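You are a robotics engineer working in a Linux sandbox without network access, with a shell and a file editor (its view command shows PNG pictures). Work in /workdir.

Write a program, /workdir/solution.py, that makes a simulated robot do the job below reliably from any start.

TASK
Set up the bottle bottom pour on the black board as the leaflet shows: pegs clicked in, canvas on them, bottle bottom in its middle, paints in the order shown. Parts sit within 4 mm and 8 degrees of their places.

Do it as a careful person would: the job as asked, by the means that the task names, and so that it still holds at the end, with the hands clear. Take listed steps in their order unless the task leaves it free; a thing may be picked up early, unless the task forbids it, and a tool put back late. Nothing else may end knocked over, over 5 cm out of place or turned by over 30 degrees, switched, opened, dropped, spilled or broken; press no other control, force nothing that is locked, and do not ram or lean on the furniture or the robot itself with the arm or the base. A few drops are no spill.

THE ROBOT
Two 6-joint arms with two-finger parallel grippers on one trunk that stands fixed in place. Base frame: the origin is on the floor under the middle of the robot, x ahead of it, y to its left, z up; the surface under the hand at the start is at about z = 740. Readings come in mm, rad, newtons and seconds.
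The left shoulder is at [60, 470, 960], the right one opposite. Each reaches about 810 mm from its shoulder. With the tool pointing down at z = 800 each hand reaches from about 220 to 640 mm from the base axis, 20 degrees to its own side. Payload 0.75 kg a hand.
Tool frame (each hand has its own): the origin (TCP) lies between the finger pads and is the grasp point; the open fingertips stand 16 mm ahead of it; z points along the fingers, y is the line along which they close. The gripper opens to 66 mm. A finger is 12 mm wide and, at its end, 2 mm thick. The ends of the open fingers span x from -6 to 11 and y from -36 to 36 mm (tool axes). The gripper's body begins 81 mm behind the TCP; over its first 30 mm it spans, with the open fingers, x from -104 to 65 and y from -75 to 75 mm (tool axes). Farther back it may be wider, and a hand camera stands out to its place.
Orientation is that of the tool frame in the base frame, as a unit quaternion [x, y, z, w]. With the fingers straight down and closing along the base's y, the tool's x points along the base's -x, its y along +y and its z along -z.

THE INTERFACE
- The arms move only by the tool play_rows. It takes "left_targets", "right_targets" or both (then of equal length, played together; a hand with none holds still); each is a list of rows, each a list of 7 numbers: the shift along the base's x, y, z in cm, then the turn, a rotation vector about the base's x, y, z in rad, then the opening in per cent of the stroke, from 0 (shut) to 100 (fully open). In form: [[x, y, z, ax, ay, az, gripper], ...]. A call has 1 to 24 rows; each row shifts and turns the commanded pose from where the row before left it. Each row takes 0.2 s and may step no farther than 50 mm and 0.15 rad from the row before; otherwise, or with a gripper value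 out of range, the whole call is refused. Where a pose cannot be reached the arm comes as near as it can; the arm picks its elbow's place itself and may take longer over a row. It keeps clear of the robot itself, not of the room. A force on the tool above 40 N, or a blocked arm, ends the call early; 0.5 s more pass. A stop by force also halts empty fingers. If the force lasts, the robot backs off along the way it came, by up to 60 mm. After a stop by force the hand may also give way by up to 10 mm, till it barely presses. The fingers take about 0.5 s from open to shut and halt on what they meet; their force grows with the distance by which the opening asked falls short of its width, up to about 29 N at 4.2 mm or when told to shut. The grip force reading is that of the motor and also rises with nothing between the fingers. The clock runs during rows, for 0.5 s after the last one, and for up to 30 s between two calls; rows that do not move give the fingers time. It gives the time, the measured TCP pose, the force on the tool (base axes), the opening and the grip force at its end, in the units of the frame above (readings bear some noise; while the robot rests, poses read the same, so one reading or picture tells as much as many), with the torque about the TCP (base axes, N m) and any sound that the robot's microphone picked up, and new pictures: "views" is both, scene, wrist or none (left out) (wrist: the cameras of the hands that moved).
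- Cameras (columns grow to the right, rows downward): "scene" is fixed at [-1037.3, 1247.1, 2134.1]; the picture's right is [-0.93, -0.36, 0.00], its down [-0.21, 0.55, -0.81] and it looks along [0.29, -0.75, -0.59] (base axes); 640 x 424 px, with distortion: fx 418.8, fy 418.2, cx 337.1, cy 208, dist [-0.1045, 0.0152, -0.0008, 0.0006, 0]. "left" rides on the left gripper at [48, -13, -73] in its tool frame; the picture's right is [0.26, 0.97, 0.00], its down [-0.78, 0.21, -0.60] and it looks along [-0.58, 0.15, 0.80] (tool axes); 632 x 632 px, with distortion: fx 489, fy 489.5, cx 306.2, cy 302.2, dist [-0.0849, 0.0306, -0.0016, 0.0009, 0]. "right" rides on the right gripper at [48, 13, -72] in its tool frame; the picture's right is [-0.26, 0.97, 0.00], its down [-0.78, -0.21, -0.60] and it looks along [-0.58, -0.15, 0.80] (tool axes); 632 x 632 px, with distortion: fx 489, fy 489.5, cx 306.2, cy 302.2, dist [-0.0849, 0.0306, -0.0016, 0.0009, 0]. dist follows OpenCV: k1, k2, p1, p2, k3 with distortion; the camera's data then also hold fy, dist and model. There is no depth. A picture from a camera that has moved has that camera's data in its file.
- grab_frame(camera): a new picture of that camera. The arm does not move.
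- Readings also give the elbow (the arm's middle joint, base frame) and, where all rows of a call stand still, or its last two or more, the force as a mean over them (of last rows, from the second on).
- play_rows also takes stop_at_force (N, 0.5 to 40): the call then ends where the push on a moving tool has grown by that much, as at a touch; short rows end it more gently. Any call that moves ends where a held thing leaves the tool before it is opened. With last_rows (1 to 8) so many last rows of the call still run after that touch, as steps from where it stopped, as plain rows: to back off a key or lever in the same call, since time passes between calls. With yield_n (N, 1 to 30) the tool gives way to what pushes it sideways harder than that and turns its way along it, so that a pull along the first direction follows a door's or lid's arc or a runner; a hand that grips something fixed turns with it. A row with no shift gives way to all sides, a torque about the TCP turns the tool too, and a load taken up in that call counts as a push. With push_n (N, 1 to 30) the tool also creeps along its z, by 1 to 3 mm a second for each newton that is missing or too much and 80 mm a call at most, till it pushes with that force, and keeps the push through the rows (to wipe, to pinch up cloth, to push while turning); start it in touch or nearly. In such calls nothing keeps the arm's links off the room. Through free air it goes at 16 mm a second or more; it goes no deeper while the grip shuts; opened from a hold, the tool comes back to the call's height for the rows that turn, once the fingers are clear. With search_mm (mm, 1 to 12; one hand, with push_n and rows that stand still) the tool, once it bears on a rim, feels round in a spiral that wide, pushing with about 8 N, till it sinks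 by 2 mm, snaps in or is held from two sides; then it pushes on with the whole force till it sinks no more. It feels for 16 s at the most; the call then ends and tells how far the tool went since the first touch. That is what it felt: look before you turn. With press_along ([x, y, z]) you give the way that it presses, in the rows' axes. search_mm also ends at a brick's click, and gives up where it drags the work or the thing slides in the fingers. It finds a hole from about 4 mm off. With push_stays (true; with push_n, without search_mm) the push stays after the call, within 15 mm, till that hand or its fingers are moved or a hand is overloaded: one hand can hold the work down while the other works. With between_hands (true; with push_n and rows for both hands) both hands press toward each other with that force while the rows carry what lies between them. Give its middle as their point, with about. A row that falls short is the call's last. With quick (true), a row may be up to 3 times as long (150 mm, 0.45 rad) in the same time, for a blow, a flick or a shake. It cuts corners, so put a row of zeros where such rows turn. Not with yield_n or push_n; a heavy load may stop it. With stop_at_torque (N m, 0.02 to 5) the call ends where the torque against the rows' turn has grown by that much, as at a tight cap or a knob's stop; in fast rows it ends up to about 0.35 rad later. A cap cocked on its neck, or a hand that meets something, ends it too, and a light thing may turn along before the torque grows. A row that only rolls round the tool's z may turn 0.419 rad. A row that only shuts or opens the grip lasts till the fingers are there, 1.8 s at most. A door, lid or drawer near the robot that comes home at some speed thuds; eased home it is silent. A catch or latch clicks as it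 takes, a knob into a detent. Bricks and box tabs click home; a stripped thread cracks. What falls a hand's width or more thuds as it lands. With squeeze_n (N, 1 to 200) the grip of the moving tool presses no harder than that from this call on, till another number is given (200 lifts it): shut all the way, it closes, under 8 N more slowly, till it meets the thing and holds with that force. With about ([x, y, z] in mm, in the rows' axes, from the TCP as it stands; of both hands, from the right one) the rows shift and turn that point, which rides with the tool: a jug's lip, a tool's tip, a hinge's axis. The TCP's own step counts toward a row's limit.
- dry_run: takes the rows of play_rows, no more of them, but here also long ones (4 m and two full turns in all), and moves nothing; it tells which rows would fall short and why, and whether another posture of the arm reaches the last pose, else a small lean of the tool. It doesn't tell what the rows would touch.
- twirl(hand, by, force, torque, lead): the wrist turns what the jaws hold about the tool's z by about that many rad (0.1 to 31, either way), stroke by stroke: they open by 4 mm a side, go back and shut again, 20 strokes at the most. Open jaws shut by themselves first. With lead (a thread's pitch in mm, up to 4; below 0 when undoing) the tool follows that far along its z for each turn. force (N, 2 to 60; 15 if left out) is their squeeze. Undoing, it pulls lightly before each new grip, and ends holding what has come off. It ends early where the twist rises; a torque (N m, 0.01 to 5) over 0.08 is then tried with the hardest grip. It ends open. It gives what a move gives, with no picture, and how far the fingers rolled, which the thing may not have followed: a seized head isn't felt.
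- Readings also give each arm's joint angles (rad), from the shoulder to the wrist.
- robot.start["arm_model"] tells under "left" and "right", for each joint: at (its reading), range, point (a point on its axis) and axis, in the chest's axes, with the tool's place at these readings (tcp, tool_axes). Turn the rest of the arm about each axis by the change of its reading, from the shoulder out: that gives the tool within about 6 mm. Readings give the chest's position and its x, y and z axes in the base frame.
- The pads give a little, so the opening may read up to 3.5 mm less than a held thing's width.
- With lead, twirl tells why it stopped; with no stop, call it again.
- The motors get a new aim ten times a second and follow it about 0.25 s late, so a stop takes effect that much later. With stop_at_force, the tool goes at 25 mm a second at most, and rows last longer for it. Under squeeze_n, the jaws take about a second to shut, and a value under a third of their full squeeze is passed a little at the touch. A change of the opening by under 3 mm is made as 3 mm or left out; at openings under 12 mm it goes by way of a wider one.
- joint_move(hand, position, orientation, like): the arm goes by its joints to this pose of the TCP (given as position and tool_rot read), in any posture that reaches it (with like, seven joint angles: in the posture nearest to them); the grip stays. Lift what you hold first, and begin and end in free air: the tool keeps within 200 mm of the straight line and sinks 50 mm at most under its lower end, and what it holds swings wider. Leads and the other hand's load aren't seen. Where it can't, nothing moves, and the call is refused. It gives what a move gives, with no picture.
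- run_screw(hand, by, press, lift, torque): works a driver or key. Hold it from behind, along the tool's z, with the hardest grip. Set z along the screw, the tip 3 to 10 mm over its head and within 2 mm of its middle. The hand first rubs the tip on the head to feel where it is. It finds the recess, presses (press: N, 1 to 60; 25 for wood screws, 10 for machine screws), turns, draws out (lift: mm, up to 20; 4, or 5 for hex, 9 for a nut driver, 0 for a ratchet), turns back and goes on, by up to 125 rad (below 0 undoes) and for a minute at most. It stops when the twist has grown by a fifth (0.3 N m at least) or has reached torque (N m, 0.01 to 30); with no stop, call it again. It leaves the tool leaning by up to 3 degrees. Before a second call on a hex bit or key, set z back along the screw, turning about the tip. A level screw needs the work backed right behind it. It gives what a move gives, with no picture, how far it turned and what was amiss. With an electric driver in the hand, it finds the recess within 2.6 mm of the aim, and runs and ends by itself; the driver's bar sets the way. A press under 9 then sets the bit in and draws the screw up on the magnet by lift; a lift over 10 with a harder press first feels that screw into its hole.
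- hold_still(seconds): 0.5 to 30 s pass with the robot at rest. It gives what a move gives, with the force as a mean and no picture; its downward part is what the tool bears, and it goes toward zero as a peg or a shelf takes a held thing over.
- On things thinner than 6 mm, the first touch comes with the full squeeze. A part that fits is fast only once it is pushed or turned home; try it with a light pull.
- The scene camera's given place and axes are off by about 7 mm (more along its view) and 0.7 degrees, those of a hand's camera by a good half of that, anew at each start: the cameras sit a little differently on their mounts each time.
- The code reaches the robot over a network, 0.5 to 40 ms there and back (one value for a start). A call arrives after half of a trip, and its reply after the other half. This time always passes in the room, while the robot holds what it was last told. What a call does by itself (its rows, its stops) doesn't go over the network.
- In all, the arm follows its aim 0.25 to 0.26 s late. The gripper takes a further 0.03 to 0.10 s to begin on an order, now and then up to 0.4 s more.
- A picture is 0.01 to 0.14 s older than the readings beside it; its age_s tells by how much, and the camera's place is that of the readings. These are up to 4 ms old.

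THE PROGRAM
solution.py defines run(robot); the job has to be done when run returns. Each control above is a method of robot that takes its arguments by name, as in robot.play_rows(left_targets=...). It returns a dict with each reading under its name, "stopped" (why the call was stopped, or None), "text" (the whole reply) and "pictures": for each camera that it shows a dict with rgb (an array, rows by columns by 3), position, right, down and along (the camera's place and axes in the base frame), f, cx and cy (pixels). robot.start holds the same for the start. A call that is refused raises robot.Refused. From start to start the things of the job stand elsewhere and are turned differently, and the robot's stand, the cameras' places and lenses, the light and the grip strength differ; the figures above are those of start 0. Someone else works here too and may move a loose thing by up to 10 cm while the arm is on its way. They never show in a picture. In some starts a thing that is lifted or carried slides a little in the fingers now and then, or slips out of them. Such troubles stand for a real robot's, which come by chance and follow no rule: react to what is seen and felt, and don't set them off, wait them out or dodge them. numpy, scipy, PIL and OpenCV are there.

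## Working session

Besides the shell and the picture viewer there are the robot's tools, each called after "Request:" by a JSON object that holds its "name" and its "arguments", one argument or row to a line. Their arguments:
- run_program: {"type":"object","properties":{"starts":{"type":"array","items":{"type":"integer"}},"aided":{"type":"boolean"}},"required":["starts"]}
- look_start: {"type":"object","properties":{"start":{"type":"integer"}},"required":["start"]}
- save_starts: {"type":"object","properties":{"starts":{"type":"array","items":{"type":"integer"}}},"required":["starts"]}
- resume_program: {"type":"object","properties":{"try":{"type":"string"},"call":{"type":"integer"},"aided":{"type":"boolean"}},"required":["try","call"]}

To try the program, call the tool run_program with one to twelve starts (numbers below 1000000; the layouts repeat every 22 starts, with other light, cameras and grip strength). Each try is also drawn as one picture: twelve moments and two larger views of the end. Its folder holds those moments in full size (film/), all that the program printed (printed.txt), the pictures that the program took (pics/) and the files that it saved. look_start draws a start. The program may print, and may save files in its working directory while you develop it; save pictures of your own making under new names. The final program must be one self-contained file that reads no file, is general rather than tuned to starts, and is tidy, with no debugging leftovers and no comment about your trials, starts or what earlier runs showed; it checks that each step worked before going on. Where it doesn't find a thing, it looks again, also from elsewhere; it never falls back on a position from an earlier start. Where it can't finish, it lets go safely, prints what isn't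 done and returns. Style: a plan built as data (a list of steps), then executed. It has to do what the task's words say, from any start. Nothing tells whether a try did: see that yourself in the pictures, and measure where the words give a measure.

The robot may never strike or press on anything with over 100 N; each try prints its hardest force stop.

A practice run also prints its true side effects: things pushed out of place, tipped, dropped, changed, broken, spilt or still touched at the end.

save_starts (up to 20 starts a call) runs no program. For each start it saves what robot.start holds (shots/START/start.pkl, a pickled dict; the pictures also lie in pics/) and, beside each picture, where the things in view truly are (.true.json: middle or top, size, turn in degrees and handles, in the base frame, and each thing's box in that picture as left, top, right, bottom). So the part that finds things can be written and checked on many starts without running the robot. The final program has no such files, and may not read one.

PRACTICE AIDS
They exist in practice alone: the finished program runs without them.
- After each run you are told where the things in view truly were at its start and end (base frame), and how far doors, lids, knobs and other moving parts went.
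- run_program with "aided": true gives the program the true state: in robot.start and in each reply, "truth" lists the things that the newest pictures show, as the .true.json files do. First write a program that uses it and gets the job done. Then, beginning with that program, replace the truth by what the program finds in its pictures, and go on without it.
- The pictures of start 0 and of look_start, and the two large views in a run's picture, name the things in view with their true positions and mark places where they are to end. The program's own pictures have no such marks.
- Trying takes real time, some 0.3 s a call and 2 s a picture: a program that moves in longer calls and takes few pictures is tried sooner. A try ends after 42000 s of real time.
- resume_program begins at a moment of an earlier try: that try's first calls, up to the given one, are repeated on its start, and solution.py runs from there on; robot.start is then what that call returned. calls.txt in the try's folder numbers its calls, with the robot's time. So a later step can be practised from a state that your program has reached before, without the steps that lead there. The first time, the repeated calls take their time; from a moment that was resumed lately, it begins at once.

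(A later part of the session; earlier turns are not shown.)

```bash
cd /workdir && cat p/50_arm.py p/60_calibrate.py
```

```text
# ------------------------------------------------------------------------------ an arm

# Expected size of the errors of an arm: joint offsets, pose of its foot, pose of its camera.
ARM_ERRORS = np.array([0.012] * 3 + [0.04] * 3 + [6] * 3 + [0.005] * 3 + [4] * 3 + [0.005] * 3)
WORKING_RANGES = JOINT_RANGES + [[0.07, 0.07, 0.45, 0.07, 0.07, 0.07], [-0.07, -0.005, -0.07, -0.07, -0.07, -0.07]]
JOINT_COST = np.array([1.0, 1.0, 1.0, 0.5, 0.5, 0.3])
# Joints stick and slip, so smaller corrections than these are not tried.
FINEST_STEP = np.array([0.0009, 0.001, 0.0014, 0.005, 0.003, 0.012])
STIFFNESS = np.array([650, 220, 550, 100, 200, 50])  # N m for each rad
MOST_TRIM = np.array([0.003, 0.014, 0.007, 0.005, 0.005, 0.005])


def friction_lag(q):
    """How far the joints come to rest from their aim: after a falling and after a rising move."""
    reach = norm(joint_frames(q)[3][:2, 3]) / 1000
    return np.array([[0.002, 0.1 * reach + 0.004, 0.01, 0.002, 0.006, 0.002],
                     [-0.002, 0.025 * reach - 0.0075, -0.001, -0.002, -0.002, -0.002]])


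def usable(q, slack=0.0):
    """Whether joint readings keep off the end stops and off a stretched elbow."""
    return ((q > WORKING_RANGES[0] - slack) & (q < WORKING_RANGES[1] + slack)).all(-1)


class Arm:
    """One arm: its calibrated model, its latest readings and the ways to move it."""

    def __init__(self, robot, hand):
        self.robot, self.hand = robot, hand
        self.foot = shift(*SHOULDERS[hand])
        self.errors = np.zeros(len(ARM_ERRORS))
        self.load = np.zeros((0, 4))
        self.note(robot.start)
        self.opening = min(self.gap, STROKE)
        self.aim = self.q.copy()
        self.trim = np.zeros((2, 6))

    # The model.

    @property
    def mount(self):
        return displaced(nominal_mount(self.hand), self.errors[12:])

    @property
    def tool(self):
        return self.tool_at(self.q)

    def slip(self, q):
        """How far the true joint angles lie from these readings."""
        shove, swivel = self.errors[6:9], self.errors[9:12]
        tip = joint_frames(q)[-1][..., :3, 3]
        weights = np.array([0.001] * 3 + [0.5] * 3)
        error = np.concatenate([shove + np.cross(swivel, tip), swivel + 0 * tip], -1) * weights
        slopes = jacobian(q) * weights[:, None]
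        across = np.swapaxes(slopes, -1, -2)
        return self.errors[:6] + np.linalg.solve(across @ slopes + 1e-4 * np.eye(6),
                                                 across @ error[..., None])[..., 0]

    def tool_at(self, q):
        """Where the tool truly is at these joint readings."""
        return self.read_pose(q + self.slip(q))

    def read_pose(self, q):
        """Where the robot takes the tool to be at these joint readings."""
        return self.foot @ joint_frames(q)[-1]

    def solve(self, tools, bend):
        """Joint readings for true tool poses; NaN where these lie out of reach."""
        true = joint_angles(inverse(self.foot) @ tools, bend)
        near = usable(true - self.errors[:6], 0.07)
        q = np.where(near[..., None], true - self.errors[:6], np.nan)
        for _ in range(3):
            q[near] = true[near] - self.slip(q[near])
        return np.where(usable(q)[..., None], q, np.nan)

    def azimuth_of(self, point):
        return heading(np.asarray(point)[:2] - self.foot[:2, 3])

    def room(self, q, blocks, balls=None):
        """Clearance of the hand, its load and the forearm at each row of joint readings."""
        balls = np.vstack([hand_balls(self.opening), self.load]) if balls is None else balls
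        frames = joint_frames(np.atleast_2d(q + self.slip(np.asarray(q))))
        forearm = carry(self.foot @ frames[2], np.outer([120, 180, 240], Z))
        points = np.concatenate([carry(self.foot @ frames[-1], balls[:, :3]), forearm], 1)
        return clearance(points, np.r_[balls[:, 3], 40, 40, 40], blocks)

    # Readings.

    def note(self, reply):
        """Takes in a reply. The finer pose reading sharpens the joint readings."""
        name = self.hand + '_'
        q = np.array(reply[name + 'joint angles'])[JOINT_SLOTS] * JOINT_SIGNS[self.hand]
        pose = make_pose(Rotation.from_quat(reply[name + 'tool_rot']).as_matrix(),
                         reply[name + 'position'])
        noise = np.array([0.1] * 3 + [0.001] * 3)
        slopes = jacobian(q) / noise[:, None]
        self.q = q + np.linalg.solve(slopes.T @ slopes + np.eye(6) / 0.001 ** 2,
                                     slopes.T @ (difference(pose, self.read_pose(q)) / noise))
        self.gap = reply[name + 'finger_gap']
        self.reply = reply
        return reply

    def photograph(self):
        picture = self.robot.grab_frame(camera=self.hand)['pictures'][self.hand]
        return View(picture, self.tool, self.mount, self.gap)

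    # Moves.

    def lag(self, q, rising):
        falling_lag, rising_lag = friction_lag(q) + self.trim
        return np.where(rising, rising_lag, falling_lag)

    def aim_joints(self, aim):
        """Gives the joints a new aim; by rows if the robot finds no way of its own."""
        pose, like = self.read_pose(aim), np.zeros(7)
        like[JOINT_SLOTS] = aim * JOINT_SIGNS[self.hand]
        try:
            self.note(self.robot.joint_move(
                hand=self.hand, position=pose[:3, 3].tolist(), like=like.tolist(),
                orientation=Rotation.from_matrix(pose[:3, :3]).as_quat().tolist()))
            stopped, self.aim = self.reply['stopped'], aim
        except self.robot.Refused:
            count = int(abs(aim - self.aim) @ [0.8, 0.8, 0.6, 0.35, 0.35, 0.35] / 0.045) + 1
            stopped = self.play(np.linspace(self.aim, aim, count + 1)[1:])
        if stopped or abs(self.q - aim).max() > 0.2:
            self.aim = self.q.copy()
            raise Trouble(f'the {self.hand} arm did not arrive: {stopped}')

    def swing(self, q):
        """Goes by the joints to these readings, through free air."""
        self.aim_joints(q - self.lag(q, q > self.q))

    def relax(self):
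        """Aims the joints at where they are, so that the hand presses on nothing."""
        self.aim_joints(self.q - (friction_lag(self.q) + self.trim).mean(0))

    def play(self, aims, rest=1, **options):
        """Plays rows through these joint aims, then rests for some rows."""
        poses = self.read_pose(np.vstack([self.aim, *aims]))
        steps = [difference(b, a) * [0.1, 0.1, 0.1, 1, 1, 1] for a, b in zip(poses, poses[1:])]
        rows = [[*map(float, step), float(100 * self.opening / STROKE)]
                for step in steps + [np.zeros(6)] * rest]
        self.aim = np.vstack([self.aim, *aims])[-1]
        for first in range(0, len(rows), 24):
            reply = self.note(self.robot.play_rows(
                **{self.hand + '_targets': rows[first:first + 24]}, **options))
            if reply['stopped'] or 'out of reach' in reply['text']:
                self.aim = self.q.copy()
                return reply['stopped'] or 'out of reach'
        return None

    def grip(self, opening, squeeze=None):
        self.opening = float(np.clip(opening, 0, STROKE))
        self.play([], rest=3, **({'squeeze_n': squeeze} if squeeze else {}))

    def glide(self, goal, pace=12.0, **options):
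        """Moves the tool straight to a true pose, pace mm a row, allowing for joint friction."""
        start = self.tool
        step = difference(goal, start)
        count = math.ceil(max(norm(step[:3]) / pace, norm(step[3:]) / 0.08, 1))
        tools = np.array([displaced(start, step * (k + 1) / count) for k in range(count)])
        path = self.solve(tools, np.sign(self.q[4] + self.errors[4]))
        if np.isnan(path).any() or abs(np.diff(np.vstack([self.q, path]), axis=0)).max() > 0.6:
            raise Trouble(f'the {self.hand} arm has no straight way')
        aims, held, way = [self.aim], self.q, np.zeros(6)
        for q in path:
            moving = abs(q - held) > FINEST_STEP
            turning = moving & (np.sign(q - held) != way)
            way = np.where(moving, np.sign(q - held), way)
            if len(aims) == 1:
                aims.append(np.where(turning, held - self.lag(held, way > 0), self.aim))
            held = np.where(moving, q, held)
            aims.append(np.where(moving, q - self.lag(q, way > 0), aims[-1]))
        stopped = self.play(aims[1:], **options)
        if not stopped:
            self.trim += 0.3 * (self.q - held) * [way < 0, way > 0]
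            self.trim = np.clip(self.trim, -MOST_TRIM, MOST_TRIM)
        return stopped

    def press(self, goal, force):
        """Aims the tool at a pose and, through the give of its joints, pushes straight down there."""
        q = self.solve(goal, np.sign(self.q[4] + self.errors[4]))
        if np.isnan(q).any():
            raise Trouble(f'the {self.hand} arm has no straight way')
        torques = -force * jacobian(q)[2] / 1000
        aim = q - self.lag(q, torques > 0) + torques / STIFFNESS
        return self.play(np.linspace(self.aim, aim, 4 + int(force / 4))[1:], rest=2)

    def heard(self, sound):
        return any(line.startswith('heard') and sound in line for line in self.reply['text'].splitlines())

    def settle(self, goal, tolerance=1.0, tries=5):
        """Corrects the tool's pose in free air until the readings agree with the goal."""
        for _ in range(tries):
            error = difference(goal, self.tool)
            if norm(error[:3]) < tolerance and norm(error[3:]) < 0.025 * tolerance:
                break
            self.glide(goal)

    def route(self, goal, blocks):
        """Joint waypoints from here to the goal that keep clear of the blocks, or None."""
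        def free(a, b, margin):
            count = int(max(abs(b - a) * JOINT_COST) / 0.03) + 2
            return self.room(np.linspace(a, b, count), blocks).min() > margin

        def raised(q, height):
            return q - np.array([0, 1, 0, 0, 0, 0]) * height

        room = self.room([self.q, goal], blocks).min()
        margin = min(25, 0.7 * room - 0.5, room - 0.5)
        middle = (self.q + goal) / 2
        ways = [[]] + [[raised(middle, h)] for h in (0.15, 0.3)]
        ways += [[raised(self.q, h), raised(goal, h)] for h in (0.12, 0.25, 0.4, 0.6)]
        detours = np.random.default_rng(0).normal(size=(60, 6)) * [0.3, 0.3, 0.3, 0.5, 0.5, 0.5]
        ways += [[raised(self.q, 0.1), raised(middle, 0.3) + d, raised(goal, 0.1)] for d in detours]
        for way in ways:
            stops = np.array([self.q, *way, goal])
            if usable(stops[1:-1]).all() and all(free(a, b, margin) for a, b in zip(stops, stops[1:])):
                return stops
        return None

    def travel(self, goal, blocks):
        stops = self.route(goal, blocks)
        if stops is None:
            raise Trouble(f'the {self.hand} arm has no free way')
        for a, b in zip(stops, stops[1:]):
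            count = int(max(abs(b - a) * JOINT_COST) / 0.55) + 1
            for q in np.linspace(a, b, count + 1)[1:]:
                self.swing(q)
        self.play([], rest=2)

    def viewpoints(self, target, distances, azimuths, tilts):
        """Joint readings from which the camera looks at a target in the given directions."""
        distance, azimuth, tilt, roll = grid(distances, azimuths, tilts, rad(range(0, 360, 20)))
        cameras = shift(*target) @ pointing(azimuth, tilt, roll) @ shift(z=-distance)
        q = np.vstack([self.solve(cameras @ inverse(self.mount), bend) for bend in (1, -1)])
        return q[np.isfinite(q[:, 0])]

    def easiest(self, options, blocks, margin=25, penalty=0.0):
        """Of many joint readings, the nearest that leave enough room, or None."""
        cost = abs(options - self.q) @ JOINT_COST + penalty
        for batch in np.array_split(options[np.argsort(cost)], len(options) // 100 + 1):
            clear = self.room(batch, blocks) > margin if len(batch) else []
            if np.any(clear):
                return batch[np.argmax(clear)]
        return None


# ------------------------------------------------------------------------------ calibration

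PLATFORM = Block(shift(-115, 0, 790), (300, 700, 45))
TABLETOP = Block(shift(500, 0, TABLE - 200), (900, 1200, 200))
# Until the things have been found, the hands keep above them and short of the table's back.
UNKNOWN = [Block(shift(500, 0, 620), (900, 1200, 200)), Block(shift(940, 0, 900), (300, 900, 130)),
           PLATFORM]
AHEAD = np.array([470, 0, BOARD_TOP])


def calibrate(arms, sightings, board):
    """Fits the errors of the arms and the board's pose to sightings of the board.

    An arm's sighting holds its joint readings, some marked points and the directions in which its
    camera saw them. Returns the board's pose and the miss of each sighting, in rad.
    """
    size = len(ARM_ERRORS)

    def apply(values):
        for k, arm in enumerate(arms):
            arm.errors = values[k * size:(k + 1) * size] * ARM_ERRORS
        return displaced(board, np.r_[values[-3:-1] * 10, 0, 0, 0, values[-1] / 20])

    def misses(values):
        pose = apply(values)
        return np.concatenate([
            unit(np.einsum('nij,nkj->nki', (inverse(arm.tool_at(q) @ arm.mount) @ pose)[:, :3],
                           np.insert(points, 3, 1, 2))) - rays for arm, q, points, rays in stacks])

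    stacks = [(arm, *map(np.array, zip(*sightings[arm]))) for arm in arms if sightings[arm]]
    start = np.concatenate([arm.errors / ARM_ERRORS for arm in arms] + [np.zeros(3)])
    values = least_squares(lambda v: np.r_[misses(v).ravel() / 0.0015, v[:-3]], start,
                           loss='soft_l1', f_scale=2).x
    return apply(values), norm(misses(values)).mean(1)


def sighting(arm, view, fit):
    points = fit.points[np.linspace(0, len(fit.points) - 1, 12).astype(int)]
    return arm.q, points, unit(carry(inverse(view.pose) @ fit.pose, points))


def varied_postures(arm, target, count, blocks):
    """Postures that look at the target and differ as much as can be, in a handy order."""
    azimuths = arm.azimuth_of(target) + rad([-70, -35, 0, 35, 70, 140, -140])
    options = arm.viewpoints(target, [230, 300, 370], azimuths, rad([12, 28, 42]))
    options = options[(abs(options[:, 3]) < 1.9) & (abs(options[:, 5]) < 2.8)
                      & (options[:, 2] > 0.7) & (abs(options[:, 4]) > 0.35)]
    options = options[np.random.default_rng(0).permutation(len(options))[:600]]
    options = options[arm.room(options, blocks) > 45]
    chosen, apart = [], np.full(len(options), np.inf)
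    while len(options) and len(chosen) < count:
        chosen.append(options[apart.argmax()])
        apart = np.minimum(apart, norm((options - chosen[-1]) * [2, 1.5, 1.5, 0.8, 1, 0.5]))
    while chosen:
        yield chosen.pop(int(np.argmin(abs(np.array(chosen) - arm.q) @ JOINT_COST)))
```

```bash
cd /workdir && cat p/70_parts.py
```

```text
# ------------------------------------------------------------------------------ the parts

PAD_X = 2.5


@dataclass(eq=False)
class Grips:
    """Tool poses in a part's frame at which the fingers, opened so far, shut on the same width.

    Grips of the same kind leave the part lying alike in the hand.
    """
    width: float
    opening: float
    tools: np.ndarray
    costs: np.ndarray
    kinds: np.ndarray = None
    upright_only: bool = False


def grips_across(width, opening, tilts, heights, bites, azimuths=(0,), cost=0.0, upright_only=False):
    """Grips across a round part: the point bite mm behind the fingertips lies on its axis."""
    tilt, height, bite, azimuth, roll = grid(rad(tilts), heights, bites, rad(azimuths), (0, math.pi))
    tools = shift(z=height) @ pointing(azimuth, tilt, roll) @ shift(-PAD_X, 0, bite - FINGERTIP)
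    costs = cost + abs(height - heights[0]) / 10 + abs(bite - bites[0]) / 3
    return Grips(width, opening, tools, costs, upright_only=upright_only)


def grips_by_ends(length, opening, bites, cost):
    bite, roll = grid(bites, (-math.pi / 2, math.pi / 2))
    tools = pointing(0, math.pi / 2, roll) @ shift(-PAD_X, 0, bite - FINGERTIP)
    return Grips(length, opening, tools, cost + abs(bite - bites[0]) / 3)


def grips_by_edge(level_tools, asides):
    """Grips on the faces of the canvas, the hand pitched just enough to clear what lies below."""
    kind, pitch = grid(np.arange(len(level_tools)), rad(np.arange(14, 42, 2)))
    tools = level_tools[kind] @ turn(0, pitch * np.sign(level_tools[kind, 2, 1]))
    return Grips(17, 36, tools, 12 * (pitch - pitch[0]) + abs(asides[kind]) / 40, kinds=kind)


class Part:
    """A thing to be set in place: its shape, its last known pose, how it is found and held.

    A part without symmetry is round. attitudes lists the tilts in which it can be put down on the
    way, with their costs. An outline counts as found with least_share of it and least_hits points.
    """
    symmetry, attitudes, squeeze = 0, [], 200
    least_share, least_hits, doubt = 0.55, 40, 0.15

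    def __init__(self, name):
        self.name, self.pose, self.whereabouts = name, None, None

    def lose(self, pose):
        """Forgets the pose, but for where to begin the search."""
        self.pose, self.whereabouts = None, np.minimum(pose[:3, 3], [math.inf, math.inf, BOARD_TOP + 35])

    def tidied(self, pose):
        """A round part's pose, spun about its axis so that its y axis is level."""
        if self.symmetry:
            return pose
        return shift(*pose[:3, 3]) @ turn(2, heading(pose[:, 2])) @ turn(1, lean(pose))

    def spun_like(self, pose, other):
        """A round part's pose, spun about its axis so that it comes nearest to another."""
        if self.symmetry:
            return pose
        m = inverse(pose) @ other
        return pose @ turn(2, math.atan2(m[1, 0] - m[0, 1], m[0, 0] + m[1, 1]))

    def spins(self, pose):
        """Turns about its own axis that leave the part looking the same, and their costs."""
        count = self.symmetry or 45
        if self.symmetry or abs(pose[2, 2]) > 0.9:
            return np.arange(count) * 2 * math.pi / count, np.zeros(count)
        spins = rad(np.arange(-50, 51, 10))
        return spins, 3 * abs(spins)

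    def hanging(self, grip):
        """What a grip becomes once the part is lifted."""
        return grip

    def keeping(self, grips, grip):
        """The grips in which the part can be set down from this one."""
        return Grips(grips.width, grips.opening, grip[None], np.zeros(1))

    def miss(self, goal):
        """How far the part lies from a pose, and by what angle it is turned from it."""
        error = inverse(goal) @ self.pose
        spin = wrap(heading(error[:, 0]), 2 * math.pi / self.symmetry) if self.symmetry else 0
        return norm(error[:3, 3]), math.hypot(lean(error), spin)

    def fit(self, views, pose, freedom, spans, floor=-math.inf):
        fit = fit_outline(views, self.shape.outline, pose, freedom, spans, self.layer, self.contrast, floor)
        fit.pose = self.spun_like(fit.pose, pose)
        return fit

    def credible(self, views, fit):
        return fit.share > self.least_share and fit.hits > self.least_hits

    def find(self, scene, views, centre, reach):
        """Fits of everything within reach of a place that the views show to be like this part."""
        fits = []
        for near, poses in self.guesses(views, lambda step: scene.surface(self, centre, reach, step)):
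            tries = [self.fit(near, pose, [5] * 3 + [self.doubt] * 3, (5, 3, 2, 1.5, 1.2), scene.floor(pose))
                     for pose in poses]
            fits += [fit for fit in tries if self.credible(near, fit)]
        return fits


class Peg(Part):
    shape, layer, contrast = PEG, staticmethod(red_light), 10
    least_share, least_hits, doubt = 0.45, 25, 0.3
    attitudes = [(rad(90), 0.0)]
    grips = [grips_across(19, 27, [0, 15, 30, 34, 38, 42, 46, 50, 54, 58, 65, 75, 90, 105, 120, 130,
                                   140, 150, 165, 180], [6, 10], [6, 3.5]),
             grips_by_ends(35, 43, [6, 3.5], 1.0),
             grips_across(19, 23, range(50, 131, 5), [6, 0], [3], cost=3.0),
             grips_across(8, 15, [90, 105, 120, 135, 150], [-14.5], [4, 2], cost=4.0)]

    def guesses(self, views, surface):
        for spot in spots(views, redness, 90, surface(3) + 11 * Z, 7):
            near = showing(views, spot)
            poses = [*lying(spot, rad(95), 12), shift(*spot), shift(*spot) @ DOWNWARD]
            poses = seek_outline(near, PEG.outline, poses, offsets_within(9, 3, (-6, 0, 6)), redness, 2.5, 25)
            reverse = [shift(*pose[:3, 2] * 10) @ pose @ turn(0, math.pi) for pose in poses[:3]]
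            yield near, poses[:3] + reverse + [pose for pose in poses[3:] if lean(pose) < 0.1]


class Pot(Part):
    layer, contrast, squeeze, least_hits = staticmethod(colours), 14, 12, 50
    attitudes = [(0, 0.0), (rad(83), 2.0)]
    grips = [grips_across(47, 56, [0, 10, 20, 30], [22], [12], upright_only=True),
             grips_across(47, 53, [38, 44, 47, 50, 54, 58, 62, 66, 70], [22], [7], cost=0.5, upright_only=True),
             grips_across(42, 55, [34, 38, 42, 46, 50, 54, 58, 65, 75, 90, 105, 120, 130, 140, 150],
                          [4, 8], [12], cost=0.3)]

    def __init__(self, paint):
        super().__init__(f'{paint} paint')
        self.paint, self.shape = PAINTS[paint], PLAIN_POT if paint == 'white' else POT

    def credible(self, views, fit):
        spine = [(0, 0, z) for z in (-20, -10, 0)] if lean(fit.pose) > 1 else circle(9, 5, POT.top)
        return super().credible(views, fit) and vote(views, *self.paint, carry(fit.pose, spine)).mean() > 0.4

    def guesses(self, views, surface):
        for height, upright in ((50, True), (21, False)):
            for spot in spots(views, *self.paint, surface(5) + height * Z, 4):
                near = showing(views, spot)
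                poses = [shift(*spot - POT.top * Z)] if upright else lying(spot, rad(83), 16)
                offsets = offsets_within(12, 4, (-11, -4, 2, 8) if upright else (-1, 6))
                yield near, seek_outline(near, self.shape.outline, poses, offsets, colours, 3, 14)[:3]


class BottleBottom(Part):
    shape, layer, contrast, squeeze, symmetry, least_share = DOME, staticmethod(darkness), 25, 5, 5, 0.6
    attitudes = [(0, 0.0)]
    grips = [grips_across(57, STROKE, [0, 10, 20, 30, 40], [-5, -3], [4.5], range(0, 72, 12))]

    def guesses(self, views, surface):
        for spot in spots(views, blueness, 30, surface(6) + 17.5 * Z, 4):
            near = showing(views, spot)
            poses = shift(*spot - 5 * Z) @ turn(2, rad(np.arange(0, 72, 9)))
            offsets = offsets_within(12, 2, (-4.5, 0, 4.5))
            yield near, seek_outline(near, DOME.outline, poses, offsets, darkness, 3, 20)[:2]


class Canvas(Part):
    """It is taken by its faces at an edge. Lifted, it lines up with the fingers and hangs aslant."""
    shape, layer, contrast, symmetry = CANVAS, staticmethod(colours), 14, 4
    least_hits, doubt = 70, 0.1
    asides, rolls = grid([0, -24, 24, -36, 36], rad([-90, 90]))
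    grips = [grips_by_edge(shift(8 - CANVAS.half[0], asides) @ pointing(0, math.pi / 2, rolls), asides)]

    def hanging(self, grip):
        return grip @ turn(0, math.asin(grip[2, 2]) * np.sign(grip[2, 1]))

    def keeping(self, grips, grip):
        return grips_by_edge(grip[None], np.zeros(1))

    def guesses(self, views, surface):
        for level in (TABLE + 50, TABLE + 35, TABLE + 18):
            for spot in spots(views, brightness, 120, surface(25) * [1, 1, 0] + (level + CANVAS.top) * Z, 2):
                near = showing(views, spot, 6)
                yield near, scan(near, CANVAS.outline, spot - CANVAS.top * Z, 150,
                                 rad(np.arange(0, 90, 10)), colours, 14)


# ------------------------------------------------------------------------------ the scene

class Scene:
    """What is known of the table: the boards, the leaflet and the parts."""

    def __init__(self, board):
        self.board, self.trays, self.fixtures = board, [], []
        self.pegs = [Peg(f'peg {k + 1}') for k in range(len(HOLES))]
        self.canvas, self.dome = Canvas('canvas'), BottleBottom('bottle bottom')
        self.pots = {paint: Pot(paint) for paint in PAINTS}
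        self.parts = [*self.pegs, self.canvas, self.dome, *self.pots.values()]

    def add_leaflet(self, leaflet):
        self.fixtures.append(Block(leaflet @ SHEET @ shift(z=-60), (213, 153, 62)))

    def add_stand(self):
        """The canvas lies on a cross on its tray, which has a rack at its other end."""
        tray = min(self.trays, key=lambda pose: norm(pose[:3, 3] - self.canvas.pose[:3, 3]))
        side = np.sign(carry(inverse(tray), self.canvas.pose[:3, 3])[0])
        self.fixtures += [Block(tray @ shift(-113 * side, 0, 6), (13.5, 85, 10.5)),
                          Block(tray @ shift(50 * side, 0, 15), (81, 10, 19)),
                          Block(tray @ shift(50 * side, 0, 15), (10, 81, 19))]

    def move_board(self, pose):
        """The board takes along what stands on it."""
        for part in self.others(None):
            if self.heights(part.pose[:3, 3]) > BOARD_TOP - 1:
                part.pose = pose @ inverse(self.board) @ part.pose
        self.board = pose

    def grounds(self):
        thickness = BOARD_TOP - TABLE
        return [TABLETOP, Block(self.board @ shift(0, 2, -thickness), (BOARD_HALF, BOARD_HALF, thickness)),
                *map(TRAY.block, self.trays)]

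    def others(self, part):
        return [other for other in self.parts if other is not part and other.pose is not None]

    def things(self, without=None):
        return [PLATFORM, *self.fixtures] + [part.shape.block(part.pose) for part in self.others(without)]

    def blocks(self):
        return self.grounds() + self.things()

    def heights(self, points, part=None):
        """Heights of what a part would rest on at these points."""
        supports = self.grounds()
        if part is self.dome and self.canvas.pose is not None:
            supports.append(CANVAS.block(self.canvas.pose))
        return np.max([np.where(block.distance(points * [1, 1, 0] + block.pose[2, 3] * Z) < 0,
                                block.pose[2, 3] + block.half[2], TABLE) for block in supports], 0)

    def surface(self, part, centre, reach, step):
        points = level_grid(centre, reach, step)
        points[..., 2] = self.heights(points, part)
        return points

    def floor(self, pose):
        """The level below which nothing shows of a part that is sunk into the board."""
        sunk = lean(pose) < 0.4 and self.heights(pose[:3, 3]) > BOARD_TOP - 1
        return BOARD_TOP + 1 if sunk else -math.inf

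    def rested(self, part, pose):
        """A measured pose, set down on the ground where it lies within a hair of it."""
        gap = clearance(carry(pose, part.shape.balls()[:, :3])[None], 0, self.grounds())[0]
        return shift(z=-gap) @ pose if abs(gap) < 3.5 else pose

    def free_spots(self, part):
        """Points on flat ground with room around them for a part."""
        radius = part.shape.radius
        spots = np.stack(grid(np.arange(300, 640, 12.0), np.arange(-420, 421, 12.0), [900]), 1)
        rims = spots[:, None] + circle(part.shape.top + 2, 12)
        heights = self.heights(rims)
        spots[:, 2] = heights[:, 0]
        pits = carry(self.board, SOCKETS + HOLES)
        pit_radii = np.array([22] * len(SOCKETS) + [5] * len(HOLES))
        column = spots[:, None] + np.outer([10, 25, 40], Z)
        return spots[(np.ptp(heights, axis=1) < 1) & (clearance(column, 0, self.things(part)) > radius + 12)
                     & (norm(spots[:, None] - pits) > pit_radii + part.shape.top + 4).all(1)]


# ------------------------------------------------------------------------------ planning holds

HOVER = 45.0
# Where nothing else will do, the padded model of the hand may reach this far into a thing.
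BRUSH = -1.5


@dataclass
class Hold:
    """How an arm holds a part at some pose, and the way by which the hand comes and goes.

    hover and lifted are the joint readings at the far end of that way, without and with the part.
    """
    arm: Arm
    grips: Grips
    pose: np.ndarray
    tool: np.ndarray
    way: np.ndarray
    hover: np.ndarray
    lifted: np.ndarray
    cost: float


def awkwardness(q):
    """Cost of postures near a stretched elbow, a straight wrist or an end stop."""
    to_stop = np.minimum(q - JOINT_RANGES[0], JOINT_RANGES[1] - q).min(-1)
    return (12 * np.clip(0.95 - q[..., 2], 0, 1) ** 2 + 25 * np.clip(0.55 - abs(q[..., 4]), 0, 1) ** 2
            + 4 * np.clip(0.25 - to_stop, 0, 1) + 0.1 * abs(q[..., 3]))


def holds_with(scene, arm, part, pose, grips, setting_down):
    """The best hold of each kind that an arm can take with these grips on a part at this pose."""
    spins, spin_costs = part.spins(pose)
    spin, grip = grid(np.arange(len(spins)), np.arange(len(grips.tools)))
    poses = pose @ turn(2, spins[spin])
    tools = poses @ grips.tools[grip]
    downward = tools[:, 2, 2] < -0.2
    spin, grip, poses, tools = spin[downward], grip[downward], poses[downward], tools[downward]
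    backward = -tools[:, :3, 2]
    ways = [0 * backward + Z, backward, unit(backward * [1, 1, 0] + 0.15 * Z)]
    ways = ways[2:] if part is scene.canvas else ways[:1] if setting_down else ways
    hand, body = hand_balls(grips.opening), carry(pose, part.shape.balls()[::2, :3])
    grounds, things, best = scene.grounds(), scene.things(part), {}
    for way, bend in itertools.product(ways, (1, -1)):
        q = np.array([arm.solve(shift(*(way * away).T) @ tools, bend) for away in (0, HOVER / 3, HOVER)])
        sag = 2 * CANVAS.radius * backward[:, 2]
        lifted = arm.solve(shift(z=sag + 22) @ tools, bend) if part is scene.canvas else q[-1]
        fine = np.flatnonzero(abs(np.diff([*q, lifted], axis=0)).max((0, 2), initial=0) < 0.6)
        above_ground = arm.room(q[0, fine], grounds, hand)
        fine, above_ground = fine[above_ground > BRUSH], above_ground[above_ground > BRUSH]
        rooms = [arm.room(step[fine], things + grounds * (k > 0), hand) for k, step in enumerate(q)]
        if not setting_down and part is not scene.canvas:
            rooms += [clearance(body + away * way[fine, None], 0, things + grounds) + 3
                      for away in (HOVER / 3, HOVER)]
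        room = np.min(rooms, 0)
        costs = (awkwardness(q[:, fine]).max(0) + spin_costs[spin[fine]] + grips.costs[grip[fine]] / 2
                 + 0.25 * np.clip(10 - np.minimum(room, above_ground + 10), 0, None)
                 + 3 * np.clip(1.2 - np.minimum(room, above_ground + 0.5), 0, None)
                 + 0.5 * (1 - way[fine, 2]) + 0.6 * (1 + tools[fine, 2, 2]))
        for k, cost in zip(fine[room > BRUSH], costs[room > BRUSH]):
            kind = (arm, grips, grip[k] if grips.kinds is None else grips.kinds[grip[k]])
            if kind not in best or cost < best[kind].cost:
                best[kind] = Hold(arm, grips, poses[k], tools[k], way[k], q[-1, k], lifted[k], cost)
    return best


def holds_at(scene, arms, part, pose, setting_down=False, held=None):
    """The holds of all kinds that the arms can take on a part at this pose, or keep on it."""
    choices = [(arm, grips) for arm in arms for grips in part.grips
               if not grips.upright_only or lean(pose) < 0.3] + ([held] if held else [])
    return {kind: hold for arm, grips in choices
            for kind, hold in holds_with(scene, arm, part, pose, grips, setting_down).items()}


def cheapest_pair(firsts, seconds):
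    """Of two sets of holds, the pair of one kind that costs least: cost, first and second."""
    pairs = [(hold.cost + seconds[kind].cost, hold, seconds[kind])
             for kind, hold in firsts.items() if kind in seconds]
    return min(pairs, key=lambda pair: pair[0], default=(math.inf, None, None))


def stopovers(scene, part, arms):
    """Poses at which a part can rest within easy reach of these arms, with what they cost."""
    spots = scene.free_spots(part)
    strain = np.max([abs(norm(spots[:, :2] - arm.foot[:2, 3]) - 440) for arm in arms], 0)
    strain -= np.minimum(clearance(spots[:, None] + 25 * Z, 0, scene.things(part)), 90)
    while len(spots):
        spot = spots[strain.argmin()]
        for tilt, cost in part.attitudes:
            for pose in lying(np.zeros(3), tilt, 12 if tilt else 1):
                lowest = carry(pose, part.shape.balls()[:, :3])[:, 2].min()
                yield shift(*spot - lowest * Z) @ pose, cost
        apart = norm(spots - spot) > 40
        spots, strain = spots[apart], strain[apart]


def plan_move(scene, arms, part, goal, held=None):
    """The next move of a part, to its goal or to a stop on the way: the holds at its two ends.

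    held gives the arm and its grip if the part is in the hand already.
    """
    sources = ({(*held, 0): Hold(*held, None, held[0].tool, Z, None, None, 0.0)} if held
               else holds_at(scene, arms, part, part.tidied(part.pose)))
    targets = holds_at(scene, arms, part, goal, True, held)
    if not sources or not targets:
        raise Trouble(f'no hand can {"set down" if sources else "take"} the {part.name}')
    least, *best = cheapest_pair(sources, targets)
    ends = [min(holds.values(), key=lambda hold: hold.cost) for holds in (sources, targets)]
    bound = ends[0].cost + ends[1].cost + 4
    arms = [arm for arm in arms if arm in (ends[0].arm, ends[1].arm)]
    for count, (pose, cost) in enumerate(stopovers(scene, part, arms) if part.attitudes else []):
        if least < bound + count / 20 or count > 150:
            break
        between = holds_at(scene, arms, part, pose, True, held)
        there, *pair = cheapest_pair(sources, between)
        anew = {kind: hold for kind, hold in between.items() if kind[:2] != held}
        total = there + min(cheapest_pair(anew, targets)[0], 30) + cost + 1
        if total < least:
            least, best = total, pair
    if best[0] is None:
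        raise Trouble(f'there is no way to bring the {part.name} to its place')
    return best
```

```bash
cd /workdir && cat p/80_lookout.py p/85_worker.py p/90_run.py
```

```text
# ------------------------------------------------------------------------------ looking

MIDDLE = np.array([480, 0, TABLE])
# Rounds of views over the left half of the table, mirrored for the right half: the x and y looked
# at, and the tilt and azimuth of the camera in degrees.
SURVEY = [[(370, 220, 8, 0), (370, 450, 8, 0), (620, 450, 22, 0), (620, 220, 22, 0), (480, 340, 40, 0),
           (480, 340, 40, -80), (480, 340, 40, 70), (450, 30, 20, -50)],
          [(280, 100, 12, -90), (270, 340, 15, -90), (400, 620, 15, 30), (650, 600, 30, 20),
           (730, 340, 35, -10), (640, 60, 30, -40), (520, 250, 30, -40), (480, 420, 25, 140)]]


class Lookout:
    """Moves the arms about, one at a time, and keeps the scene up to date with their cameras."""

    def __init__(self, robot):
        self.arms = [Arm(robot, hand) for hand in SIDES]
        self.scene, self.parked, self.surveyed = None, set(), False
        self.board_state = 'known'

    def blocks(self):
        return self.scene.blocks() if self.surveyed else UNKNOWN

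    def park(self, arm):
        if arm not in self.parked:
            arm.travel(arm.solve(shift(330, arm.foot[1, 3], 1010) @ pointing(0, 0.3), 1), self.blocks())
            self.parked.add(arm)

    def go(self, arm, q):
        for other in self.arms:
            if other is not arm:
                self.park(other)
        self.parked.discard(arm)
        arm.travel(q, self.blocks())

    def view(self, arm, target, distances, azimuths, tilts):
        """A list with a picture of the target from the handiest of these directions, if any will do."""
        q = arm.easiest(arm.viewpoints(target, distances, azimuths, tilts), self.blocks() + UNKNOWN[:1])
        if q is None:
            return []
        arm.grip(STROKE)
        self.go(arm, q)
        return [arm.photograph()]

    def look_around(self, target, distance, count):
        """Pictures of a place from several sides, taken by the arm that is nearer or at work."""
        arm = min((arm for arm in self.arms if not len(arm.load)),
                  key=lambda arm: norm(target[:2] - arm.foot[:2, 3]) + 150 * (arm in self.parked))
        views = []
        for swing, tilts in ((-55, (25, 35)), (55, (25, 35)), (0, (8, 15, 25)), (180, (15, 25)), (0, (45, 55))):
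            if len(views) < count:
                azimuths = arm.azimuth_of(target) + rad(swing + np.array([-15, 0, 15]))
                views += self.view(arm, target, [distance, 1.2 * distance], azimuths, rad(tilts))
        return views

    def find_board(self, arm):
        """Seeks the black board ahead. Returns its rough pose and a sighting of it."""
        for offset, tilt in itertools.product(((0, 0), (0, -110), (0, 110), (110, 0)), (15, 28)):
            target = AHEAD + [*offset, 0]
            for view in self.view(arm, target, [430, 400], [arm.azimuth_of(target)], rad([tilt])):
                fit = board_as_seen(view, shift(*target), math.pi)
                if fit:
                    return on_level(fit.pose, BOARD_TOP), sighting(arm, view, fit)
        raise Trouble('the black board is not to be seen')

    def calibrate(self):
        """Both arms look at the board from many postures, which tells their errors and its pose."""
        for arm in self.arms:
            self.park(arm)
        board, first = self.find_board(self.arms[0])
        sightings = {arm: [] for arm in self.arms}
        sightings[self.arms[0]].append(first)
        for arm in self.arms:
            for q in varied_postures(arm, board[:3, 3], 13, UNKNOWN):
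                self.go(arm, q)
                view = arm.photograph()
                fit = board_as_seen(view, board, rad(10))
                if fit:
                    sightings[arm].append(sighting(arm, view, fit))
                    if len(sightings[arm]) in (3, 6):
                        board, _ = calibrate(self.arms, sightings, board)
            board, misses = calibrate(self.arms, sightings, board)
            if len(sightings[arm]) < 7 or np.median(misses) > 0.003:
                raise Trouble(f'the {arm.hand} arm could not be calibrated')
        self.scene = Scene(board)

    def sweep(self, places):
        views = []
        for arm in sorted(self.arms, key=lambda arm: arm in self.parked):
            side = SIDES[arm.hand]
            for x, y, tilt, azimuth in places:
                views += self.view(arm, np.array([x, y * side, TABLE + 10]), [370, 400],
                                   rad(azimuth * side + np.array([-10, 10])), rad([tilt]))
        return views

    def claim(self, part, fits):
        """Gives a part the best of these fits that no other part stands in the way of."""
        others = [other.shape.block(other.pose) for other in self.scene.others(part)]
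        fits = [fit for fit in fits if clearance(fit.pose[None, None, :3, 3], 0, others)[0] > 0.4 * part.shape.top]
        if fits:
            part.pose = self.scene.rested(part, best_fit(fits).pose)
        return bool(fits)

    def survey(self):
        """Finds the trays and all parts, with more pictures for as long as something is missing."""
        scene, views = self.scene, []
        for places in SURVEY:
            views += self.sweep(places)
            scene.trays = find_trays(views)
            for part in scene.parts:
                if part.pose is None:
                    self.claim(part, part.find(self.scene, views, MIDDLE, 700))
            missing = [part.name for part in scene.parts if part.pose is None] + ['tray'] * (len(scene.trays) < 2)
            if not missing:
                scene.add_stand()
                self.surveyed = True
                return
        raise Trouble(f'not found: {", ".join(missing)}')

    def read_leaflet(self):
        """Finds the leaflet and returns the order of the paints that it shows."""
        views = []
        for distance, (x, y), tilt in ((480, (760, 0), 60), (420, (760, -120), 55), (420, (760, 120), 55)):
            for arm in sorted(self.arms, key=lambda arm: arm in self.parked):
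                azimuths = rad(np.array([-15, -25]) * SIDES[arm.hand])
                views += self.view(arm, np.array([x, y, 850]), [distance], azimuths, rad([tilt]))
            fit = find_leaflet(views)
            order = fit and paint_order(views, fit.pose)
            if order:
                self.scene.add_leaflet(fit.pose)
                return order
        raise Trouble('the leaflet cannot be read')

    def locate(self, part):
        """Finds a lost part: close to where it was last seen, then farther and farther around."""
        views = []
        for distance, reach, count in ((210 + part.shape.radius, 50, 2), (380, 170, 3)):
            views += self.look_around(part.whereabouts, distance, count)
            if self.claim(part, part.find(self.scene, views, part.whereabouts, reach)):
                return
        for places in SURVEY:
            views += self.sweep(places)
            if self.claim(part, part.find(self.scene, views, MIDDLE, 700)):
                return
        raise Trouble(f'the {part.name} is nowhere to be seen')

    def confirm(self, part, views, pose):
        """Gives a part the pose at which the views show it, which has to be close to this one."""
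        fit = part.fit(views, pose, [4, 4, 0.7, 0.1, 0.1, 0.15], (5, 3, 2, 1.2, 1.2), self.scene.floor(pose))
        if fit.share < 0.6 or fit.hits < 12 or norm(difference(fit.pose, pose)[:3]) > 6:
            part.lose(pose)
            raise Trouble(f'the {part.name} is not where it was thought to be')
        part.pose = self.scene.rested(part, fit.pose)

    def track_board(self, views, covers=()):
        """Follows the board by what the views show of its markings."""
        scene = self.scene
        fit = fit_markings(views, scene.board, [2, 2, 0, 0, 0, 0.005], (3, 2, 1.2), [*scene.things(), *covers])
        if fit.in_sight >= 25 and fit.share > 0.6:
            scene.move_board(fit.pose)
        elif fit.in_sight >= 25 and fit.share < 0.4 and self.board_state == 'known':
            self.board_state = 'lost'
            raise Trouble('the black board is not where it was thought to be')

    def locate_board(self):
        scene = self.scene
        views = self.look_around(scene.board[:3, 3], 400, 3)
        yaws = heading(scene.board[:, 0]) + rad(np.arange(-40, 41, 2.5))
        guesses = [scene.board] + [seek_markings(view, scene.board, yaws) for view in views]
        fit = best_fit(fit_markings(views, on_level(guess, BOARD_TOP), [20, 20, 0, 0, 0, 0.1], (7, 5, 3, 1.5, 1.5), [])
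                       for guess in guesses)
        if fit.share < 0.35:
            raise Trouble('the black board is not to be seen')
        scene.move_board(fit.pose)
        self.board_state = 'just seen'


# ------------------------------------------------------------------------------ handling

class Worker(Lookout):
    """Takes parts, carries them and sets them down, and checks each of these by sight."""

    def __init__(self, robot):
        super().__init__(robot)
        self.held = self.grip = None
        self.way_out = None

    def approach(self, arm, goal, tolerance):
        """Goes to a pose a bit at a time, and no farther if something holds the hand back."""
        start = arm.tool
        step = difference(goal, start)
        count = math.ceil(norm(step[:3]) / 9)
        for k in range(count):
            pose = displaced(start, step * (k + 1) / count)
            if arm.glide(pose, 4.5) or norm(difference(pose, arm.tool)[:3]) > 6:
                raise Trouble(f'something is in the way of the {arm.hand} hand')
        arm.settle(goal, tolerance)

    def withdraw(self):
        """Takes the hand back the way by which it came among the things."""
        if self.way_out:
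            (arm, pose), self.way_out = self.way_out, None
            if not self.held:
                arm.grip(max(arm.opening, self.opening))
            arm.glide(pose, 6)

    def take(self, part, hold):
        """Picks a part up, making sure at each stage that it still is where it was."""
        arm, grips = hold.arm, hold.grips
        self.go(arm, hold.hover)
        arm.grip(grips.opening)
        self.way_out, self.opening = (arm, arm.tool), grips.opening
        self.confirm(part, [arm.photograph()], hold.pose)
        for distance, tolerance in ((20, 2.0), (0, 1.3)):
            correction = part.pose @ inverse(hold.pose)
            self.approach(arm, shift(*hold.way * distance) @ correction @ hold.tool, tolerance)
            self.confirm(part, [arm.photograph()], part.pose)
        grip = inverse(hold.pose) @ hold.tool
        grip = grip @ shift(*carry(inverse(part.pose @ grip), arm.tool[:3, 3]) * [1, 0, 1])
        arm.grip(0, part.squeeze)
        part.lose(part.pose)
        if not -5 < arm.gap - grips.width < 4 + 8 * (part is self.scene.canvas):
            raise Trouble(f'the fingers missed the {part.name}')
        self.keep(arm, part, grips, part.hanging(grip))
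        self.way_out = arm, correction @ arm.tool_at(hold.lifted)
        self.withdraw()

    def keep(self, arm, part, grips, grip):
        self.held, self.grip = (arm, part.keeping(grips, grip)), grip
        balls = part.shape.balls()
        arm.load = np.c_[carry(inverse(grip), balls[:, :3]), balls[:, 3]]

    def let_go(self, part):
        arm, grips = self.held
        part.lose(arm.tool @ inverse(self.grip))
        self.held, arm.load = None, np.zeros((0, 4))
        arm.grip(grips.opening)

    def inspect_grip(self, part):
        """Looks at how the part lies in the hand. Returns the view."""
        arm, grips = self.held
        if arm.gap < grips.width - 8:
            self.let_go(part)
            raise Trouble(f'the {part.name} has slipped from the fingers')
        view = arm.photograph()
        pivot, close = shift(PAD_X, 0, FINGERTIP - 6), [view.from_tool()]
        poses = pivot @ turn(1, rad([0, -15, 15, -30, 30, -50, 50])) @ inverse(pivot) @ inverse(self.grip)
        steady = part.fit(close, poses[0], [0.6, 0.5, 0.6, 0.02, 0.015, 0.02], (2, 1.2, 1))
        slid = best_fit(part.fit(close, pose, [4, 0.7, 4, 0.03, 0.25, 0.03], (7, 5, 3, 2, 1, 1))
                        for pose in poses)
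        fit = slid if slid.score > steady.score + 0.1 else steady
        if fit.share > 0.5 and fit.hits > 12:
            self.keep(arm, part, grips, inverse(part.spun_like(fit.pose, poses[0])))
        return view

    def realign(self, part, hold):
        """Looks at the part in the hand and at the board, and corrects a hold for what has shifted."""
        board, grip = self.scene.board, self.grip
        view = self.inspect_grip(part)
        self.track_board([view], [part.shape.block(view.tool @ inverse(self.grip))])
        pose = self.scene.board @ inverse(board) @ hold.pose
        tool = pose @ self.grip @ inverse(hold.pose @ grip) @ hold.tool
        change = difference(tool, hold.tool)
        if norm(change[:3]) > 5 or norm(change[3:]) > 0.1:
            raise Trouble(f'the {part.name} has slid in the fingers')
        hold.pose, hold.tool = pose, tool

    def bring(self, part, goal, pose):
        """Carries the part in the hand over a pose, or wherever is best on the way to its goal.

        Returns the hold that sets it down there.
        """
        self.inspect_grip(part)
        arm, grips = self.held
        holds = {} if pose is None else holds_with(self.scene, arm, part, pose, grips, True)
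        hold = next(iter(holds.values()), None)
        if hold is None or hold.cost > 5:
            _, hold = plan_move(self.scene, self.arms, part, goal, self.held)
        self.go(arm, hold.lifted)
        self.way_out, self.opening = (arm, arm.tool), grips.opening
        self.realign(part, hold)
        return hold

    def release(self, part, hold):
        """Opens the fingers, withdraws the hand and looks at where the part has come to rest."""
        arm = hold.arm
        self.let_go(part)
        self.board_state = 'known'
        self.way_out = arm, shift(*hold.way * HOVER) @ arm.tool
        self.withdraw()
        part.pose = hold.pose
        views = self.look_around(hold.pose[:3, 3], 200 + part.shape.radius, 2)
        self.confirm(part, views, hold.pose)
        self.track_board(views)

    def set_down(self, part, hold):
        self.approach(hold.arm, shift(z=18) @ hold.tool, 2.0)
        self.realign(part, hold)
        self.approach(hold.arm, hold.tool, 1.3)

    def plug_in(self, part, hold):
        """Feels for the hole with the pin of a peg, then pushes harder and harder until it clicks."""
        arm = hold.arm
        for offset in [0 * Z, 0 * Z, *circle(1.5, 5), *circle(3, 8)]:
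            self.approach(arm, shift(*offset + 15 * Z) @ hold.tool, 2.0)
            self.realign(part, hold)
            self.approach(arm, shift(*offset + 13.5 * Z) @ hold.tool, 1.3)
            arm.glide(shift(*offset + 5 * Z) @ hold.tool, 3)
            reached = difference(arm.tool, hold.tool)[:3]
            if reached[2] < 9.2:
                break
        else:
            raise Trouble(f'the {part.name} does not find its hole')
        for push in (8, 15, 22, 29):
            if arm.press(shift(*reached[:2]) @ hold.tool, push) or arm.heard('snap'):
                break
        part.clicked = arm.heard('snap')
        arm.relax()

    def lay_down(self, part, hold):
        """Sets the hanging edge of the canvas on the far pegs, lowers the edge that is held with a
        light grip, and slides the canvas until it is seen to lie in its place.
        """
        arm = hold.arm
        pitch = math.asin(-hold.tool[2, 2])
        hinge = hold.pose @ shift(69.5, 0, CANVAS.bottom)
        tilted = hinge @ turn(1, pitch) @ inverse(hinge) @ hold.pose @ self.grip
        self.approach(arm, shift(z=10) @ tilted, 2.0)
        self.approach(arm, tilted, 2.0)
        arm.grip(0, 5)
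        level = shift(z=3.5) @ hold.tool
        self.approach(arm, level, 2.0)
        for _ in range(5):
            fit = part.fit([arm.photograph()], hold.pose, [8, 8, 0.5, 0.02, 0.02, 0.1], (12, 8, 5, 3, 2, 1.2, 1.2))
            error = difference(fit.pose, hold.pose)
            if fit.share < 0.6 or norm(error[:2]) < 1.2 and abs(error[5]) < rad(3):
                break
            level = on_level(hold.pose, 0) @ inverse(on_level(fit.pose, 0)) @ make_pose(
                level[:3, :3], [*arm.tool[:2, 3], level[2, 3]])
            self.approach(arm, level, 2.0)

    def advance(self, step):
        """Moves a part to its goal, or to a stop on the way there."""
        part, goal, pose = step.part, self.scene.board @ step.place, None
        if not self.held:
            source, target = plan_move(self.scene, self.arms, part, goal)
            self.take(part, source)
            pose = target.pose
        hold = self.bring(part, goal, pose)
        arrived = norm(hold.pose[:3, 3] - goal[:3, 3]) < 6
        (step.seat if arrived else Worker.set_down)(self, part, hold)
        self.release(part, hold)

    def in_place(self, step):
        if step.part.pose is None:
            return False
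        distance, angle = step.part.miss(self.scene.board @ step.place)
        return distance < 2.8 and angle < rad(5)

    def work_on(self, step):
        """Works on a step until it is done, or has been tried too often."""
        for _ in range(12):
            try:
                self.withdraw()
                if self.board_state == 'lost':
                    self.locate_board()
                if step.part.pose is None and not self.held:
                    self.locate(step.part)
                if self.in_place(step):
                    return
                self.advance(step)
            except Trouble as trouble:
                report(trouble)
        raise Trouble(f'the {step.part.name} cannot be set in place')

    def review(self, plan):
        """Looks at the finished board; a part that is not seen in its place counts as lost."""
        views = self.look_around(self.scene.board[:3, 3], 360, 4)
        self.track_board(views)
        for step in plan:
            if step.part not in self.scene.pegs:
                self.confirm(step.part, views, step.part.pose)

    def execute(self, plan):
        for _ in range(4):
            for step in plan:
                self.work_on(step)
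            try:
                self.review(plan)
            except Trouble as trouble:
                report(trouble)
            if self.board_state != 'lost' and all(map(self.in_place, plan)):
                return


def report(trouble):
    print(f'Trying again: {trouble}.')


@dataclass
class Step:
    """A part, its place in the frame of the board and the way in which it is seated there."""
    part: Part
    place: np.ndarray
    seat: callable


def make_plan(scene, paints):
    return [*(Step(peg, shift(*hole + 6.5 * Z), Worker.plug_in) for peg, hole in zip(scene.pegs, HOLES)),
            Step(scene.canvas, shift(*SQUARE_MIDDLE + 32.5 * Z), Worker.lay_down),
            Step(scene.dome, shift(*SQUARE_MIDDLE + 53.5 * Z), Worker.set_down),
            *(Step(scene.pots[paint], shift(*socket + 13 * Z), Worker.set_down)
              for paint, socket in zip(paints, SOCKETS))]


def run(robot):
    worker, plan = Worker(robot), []
    try:
        worker.calibrate()
        paints = worker.read_leaflet()
        worker.survey()
        plan = make_plan(worker.scene, paints)
        worker.execute(plan)
    except Trouble as trouble:
        print(f'Giving up: {trouble}.')
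    for arm in worker.arms:
        worker.park(arm)
    undone = [step.part.name for step in plan if not worker.in_place(step)]
    print(f'Not in place: {", ".join(undone) or "everything"}.' if undone or not plan else 'The pour is set up.')
```

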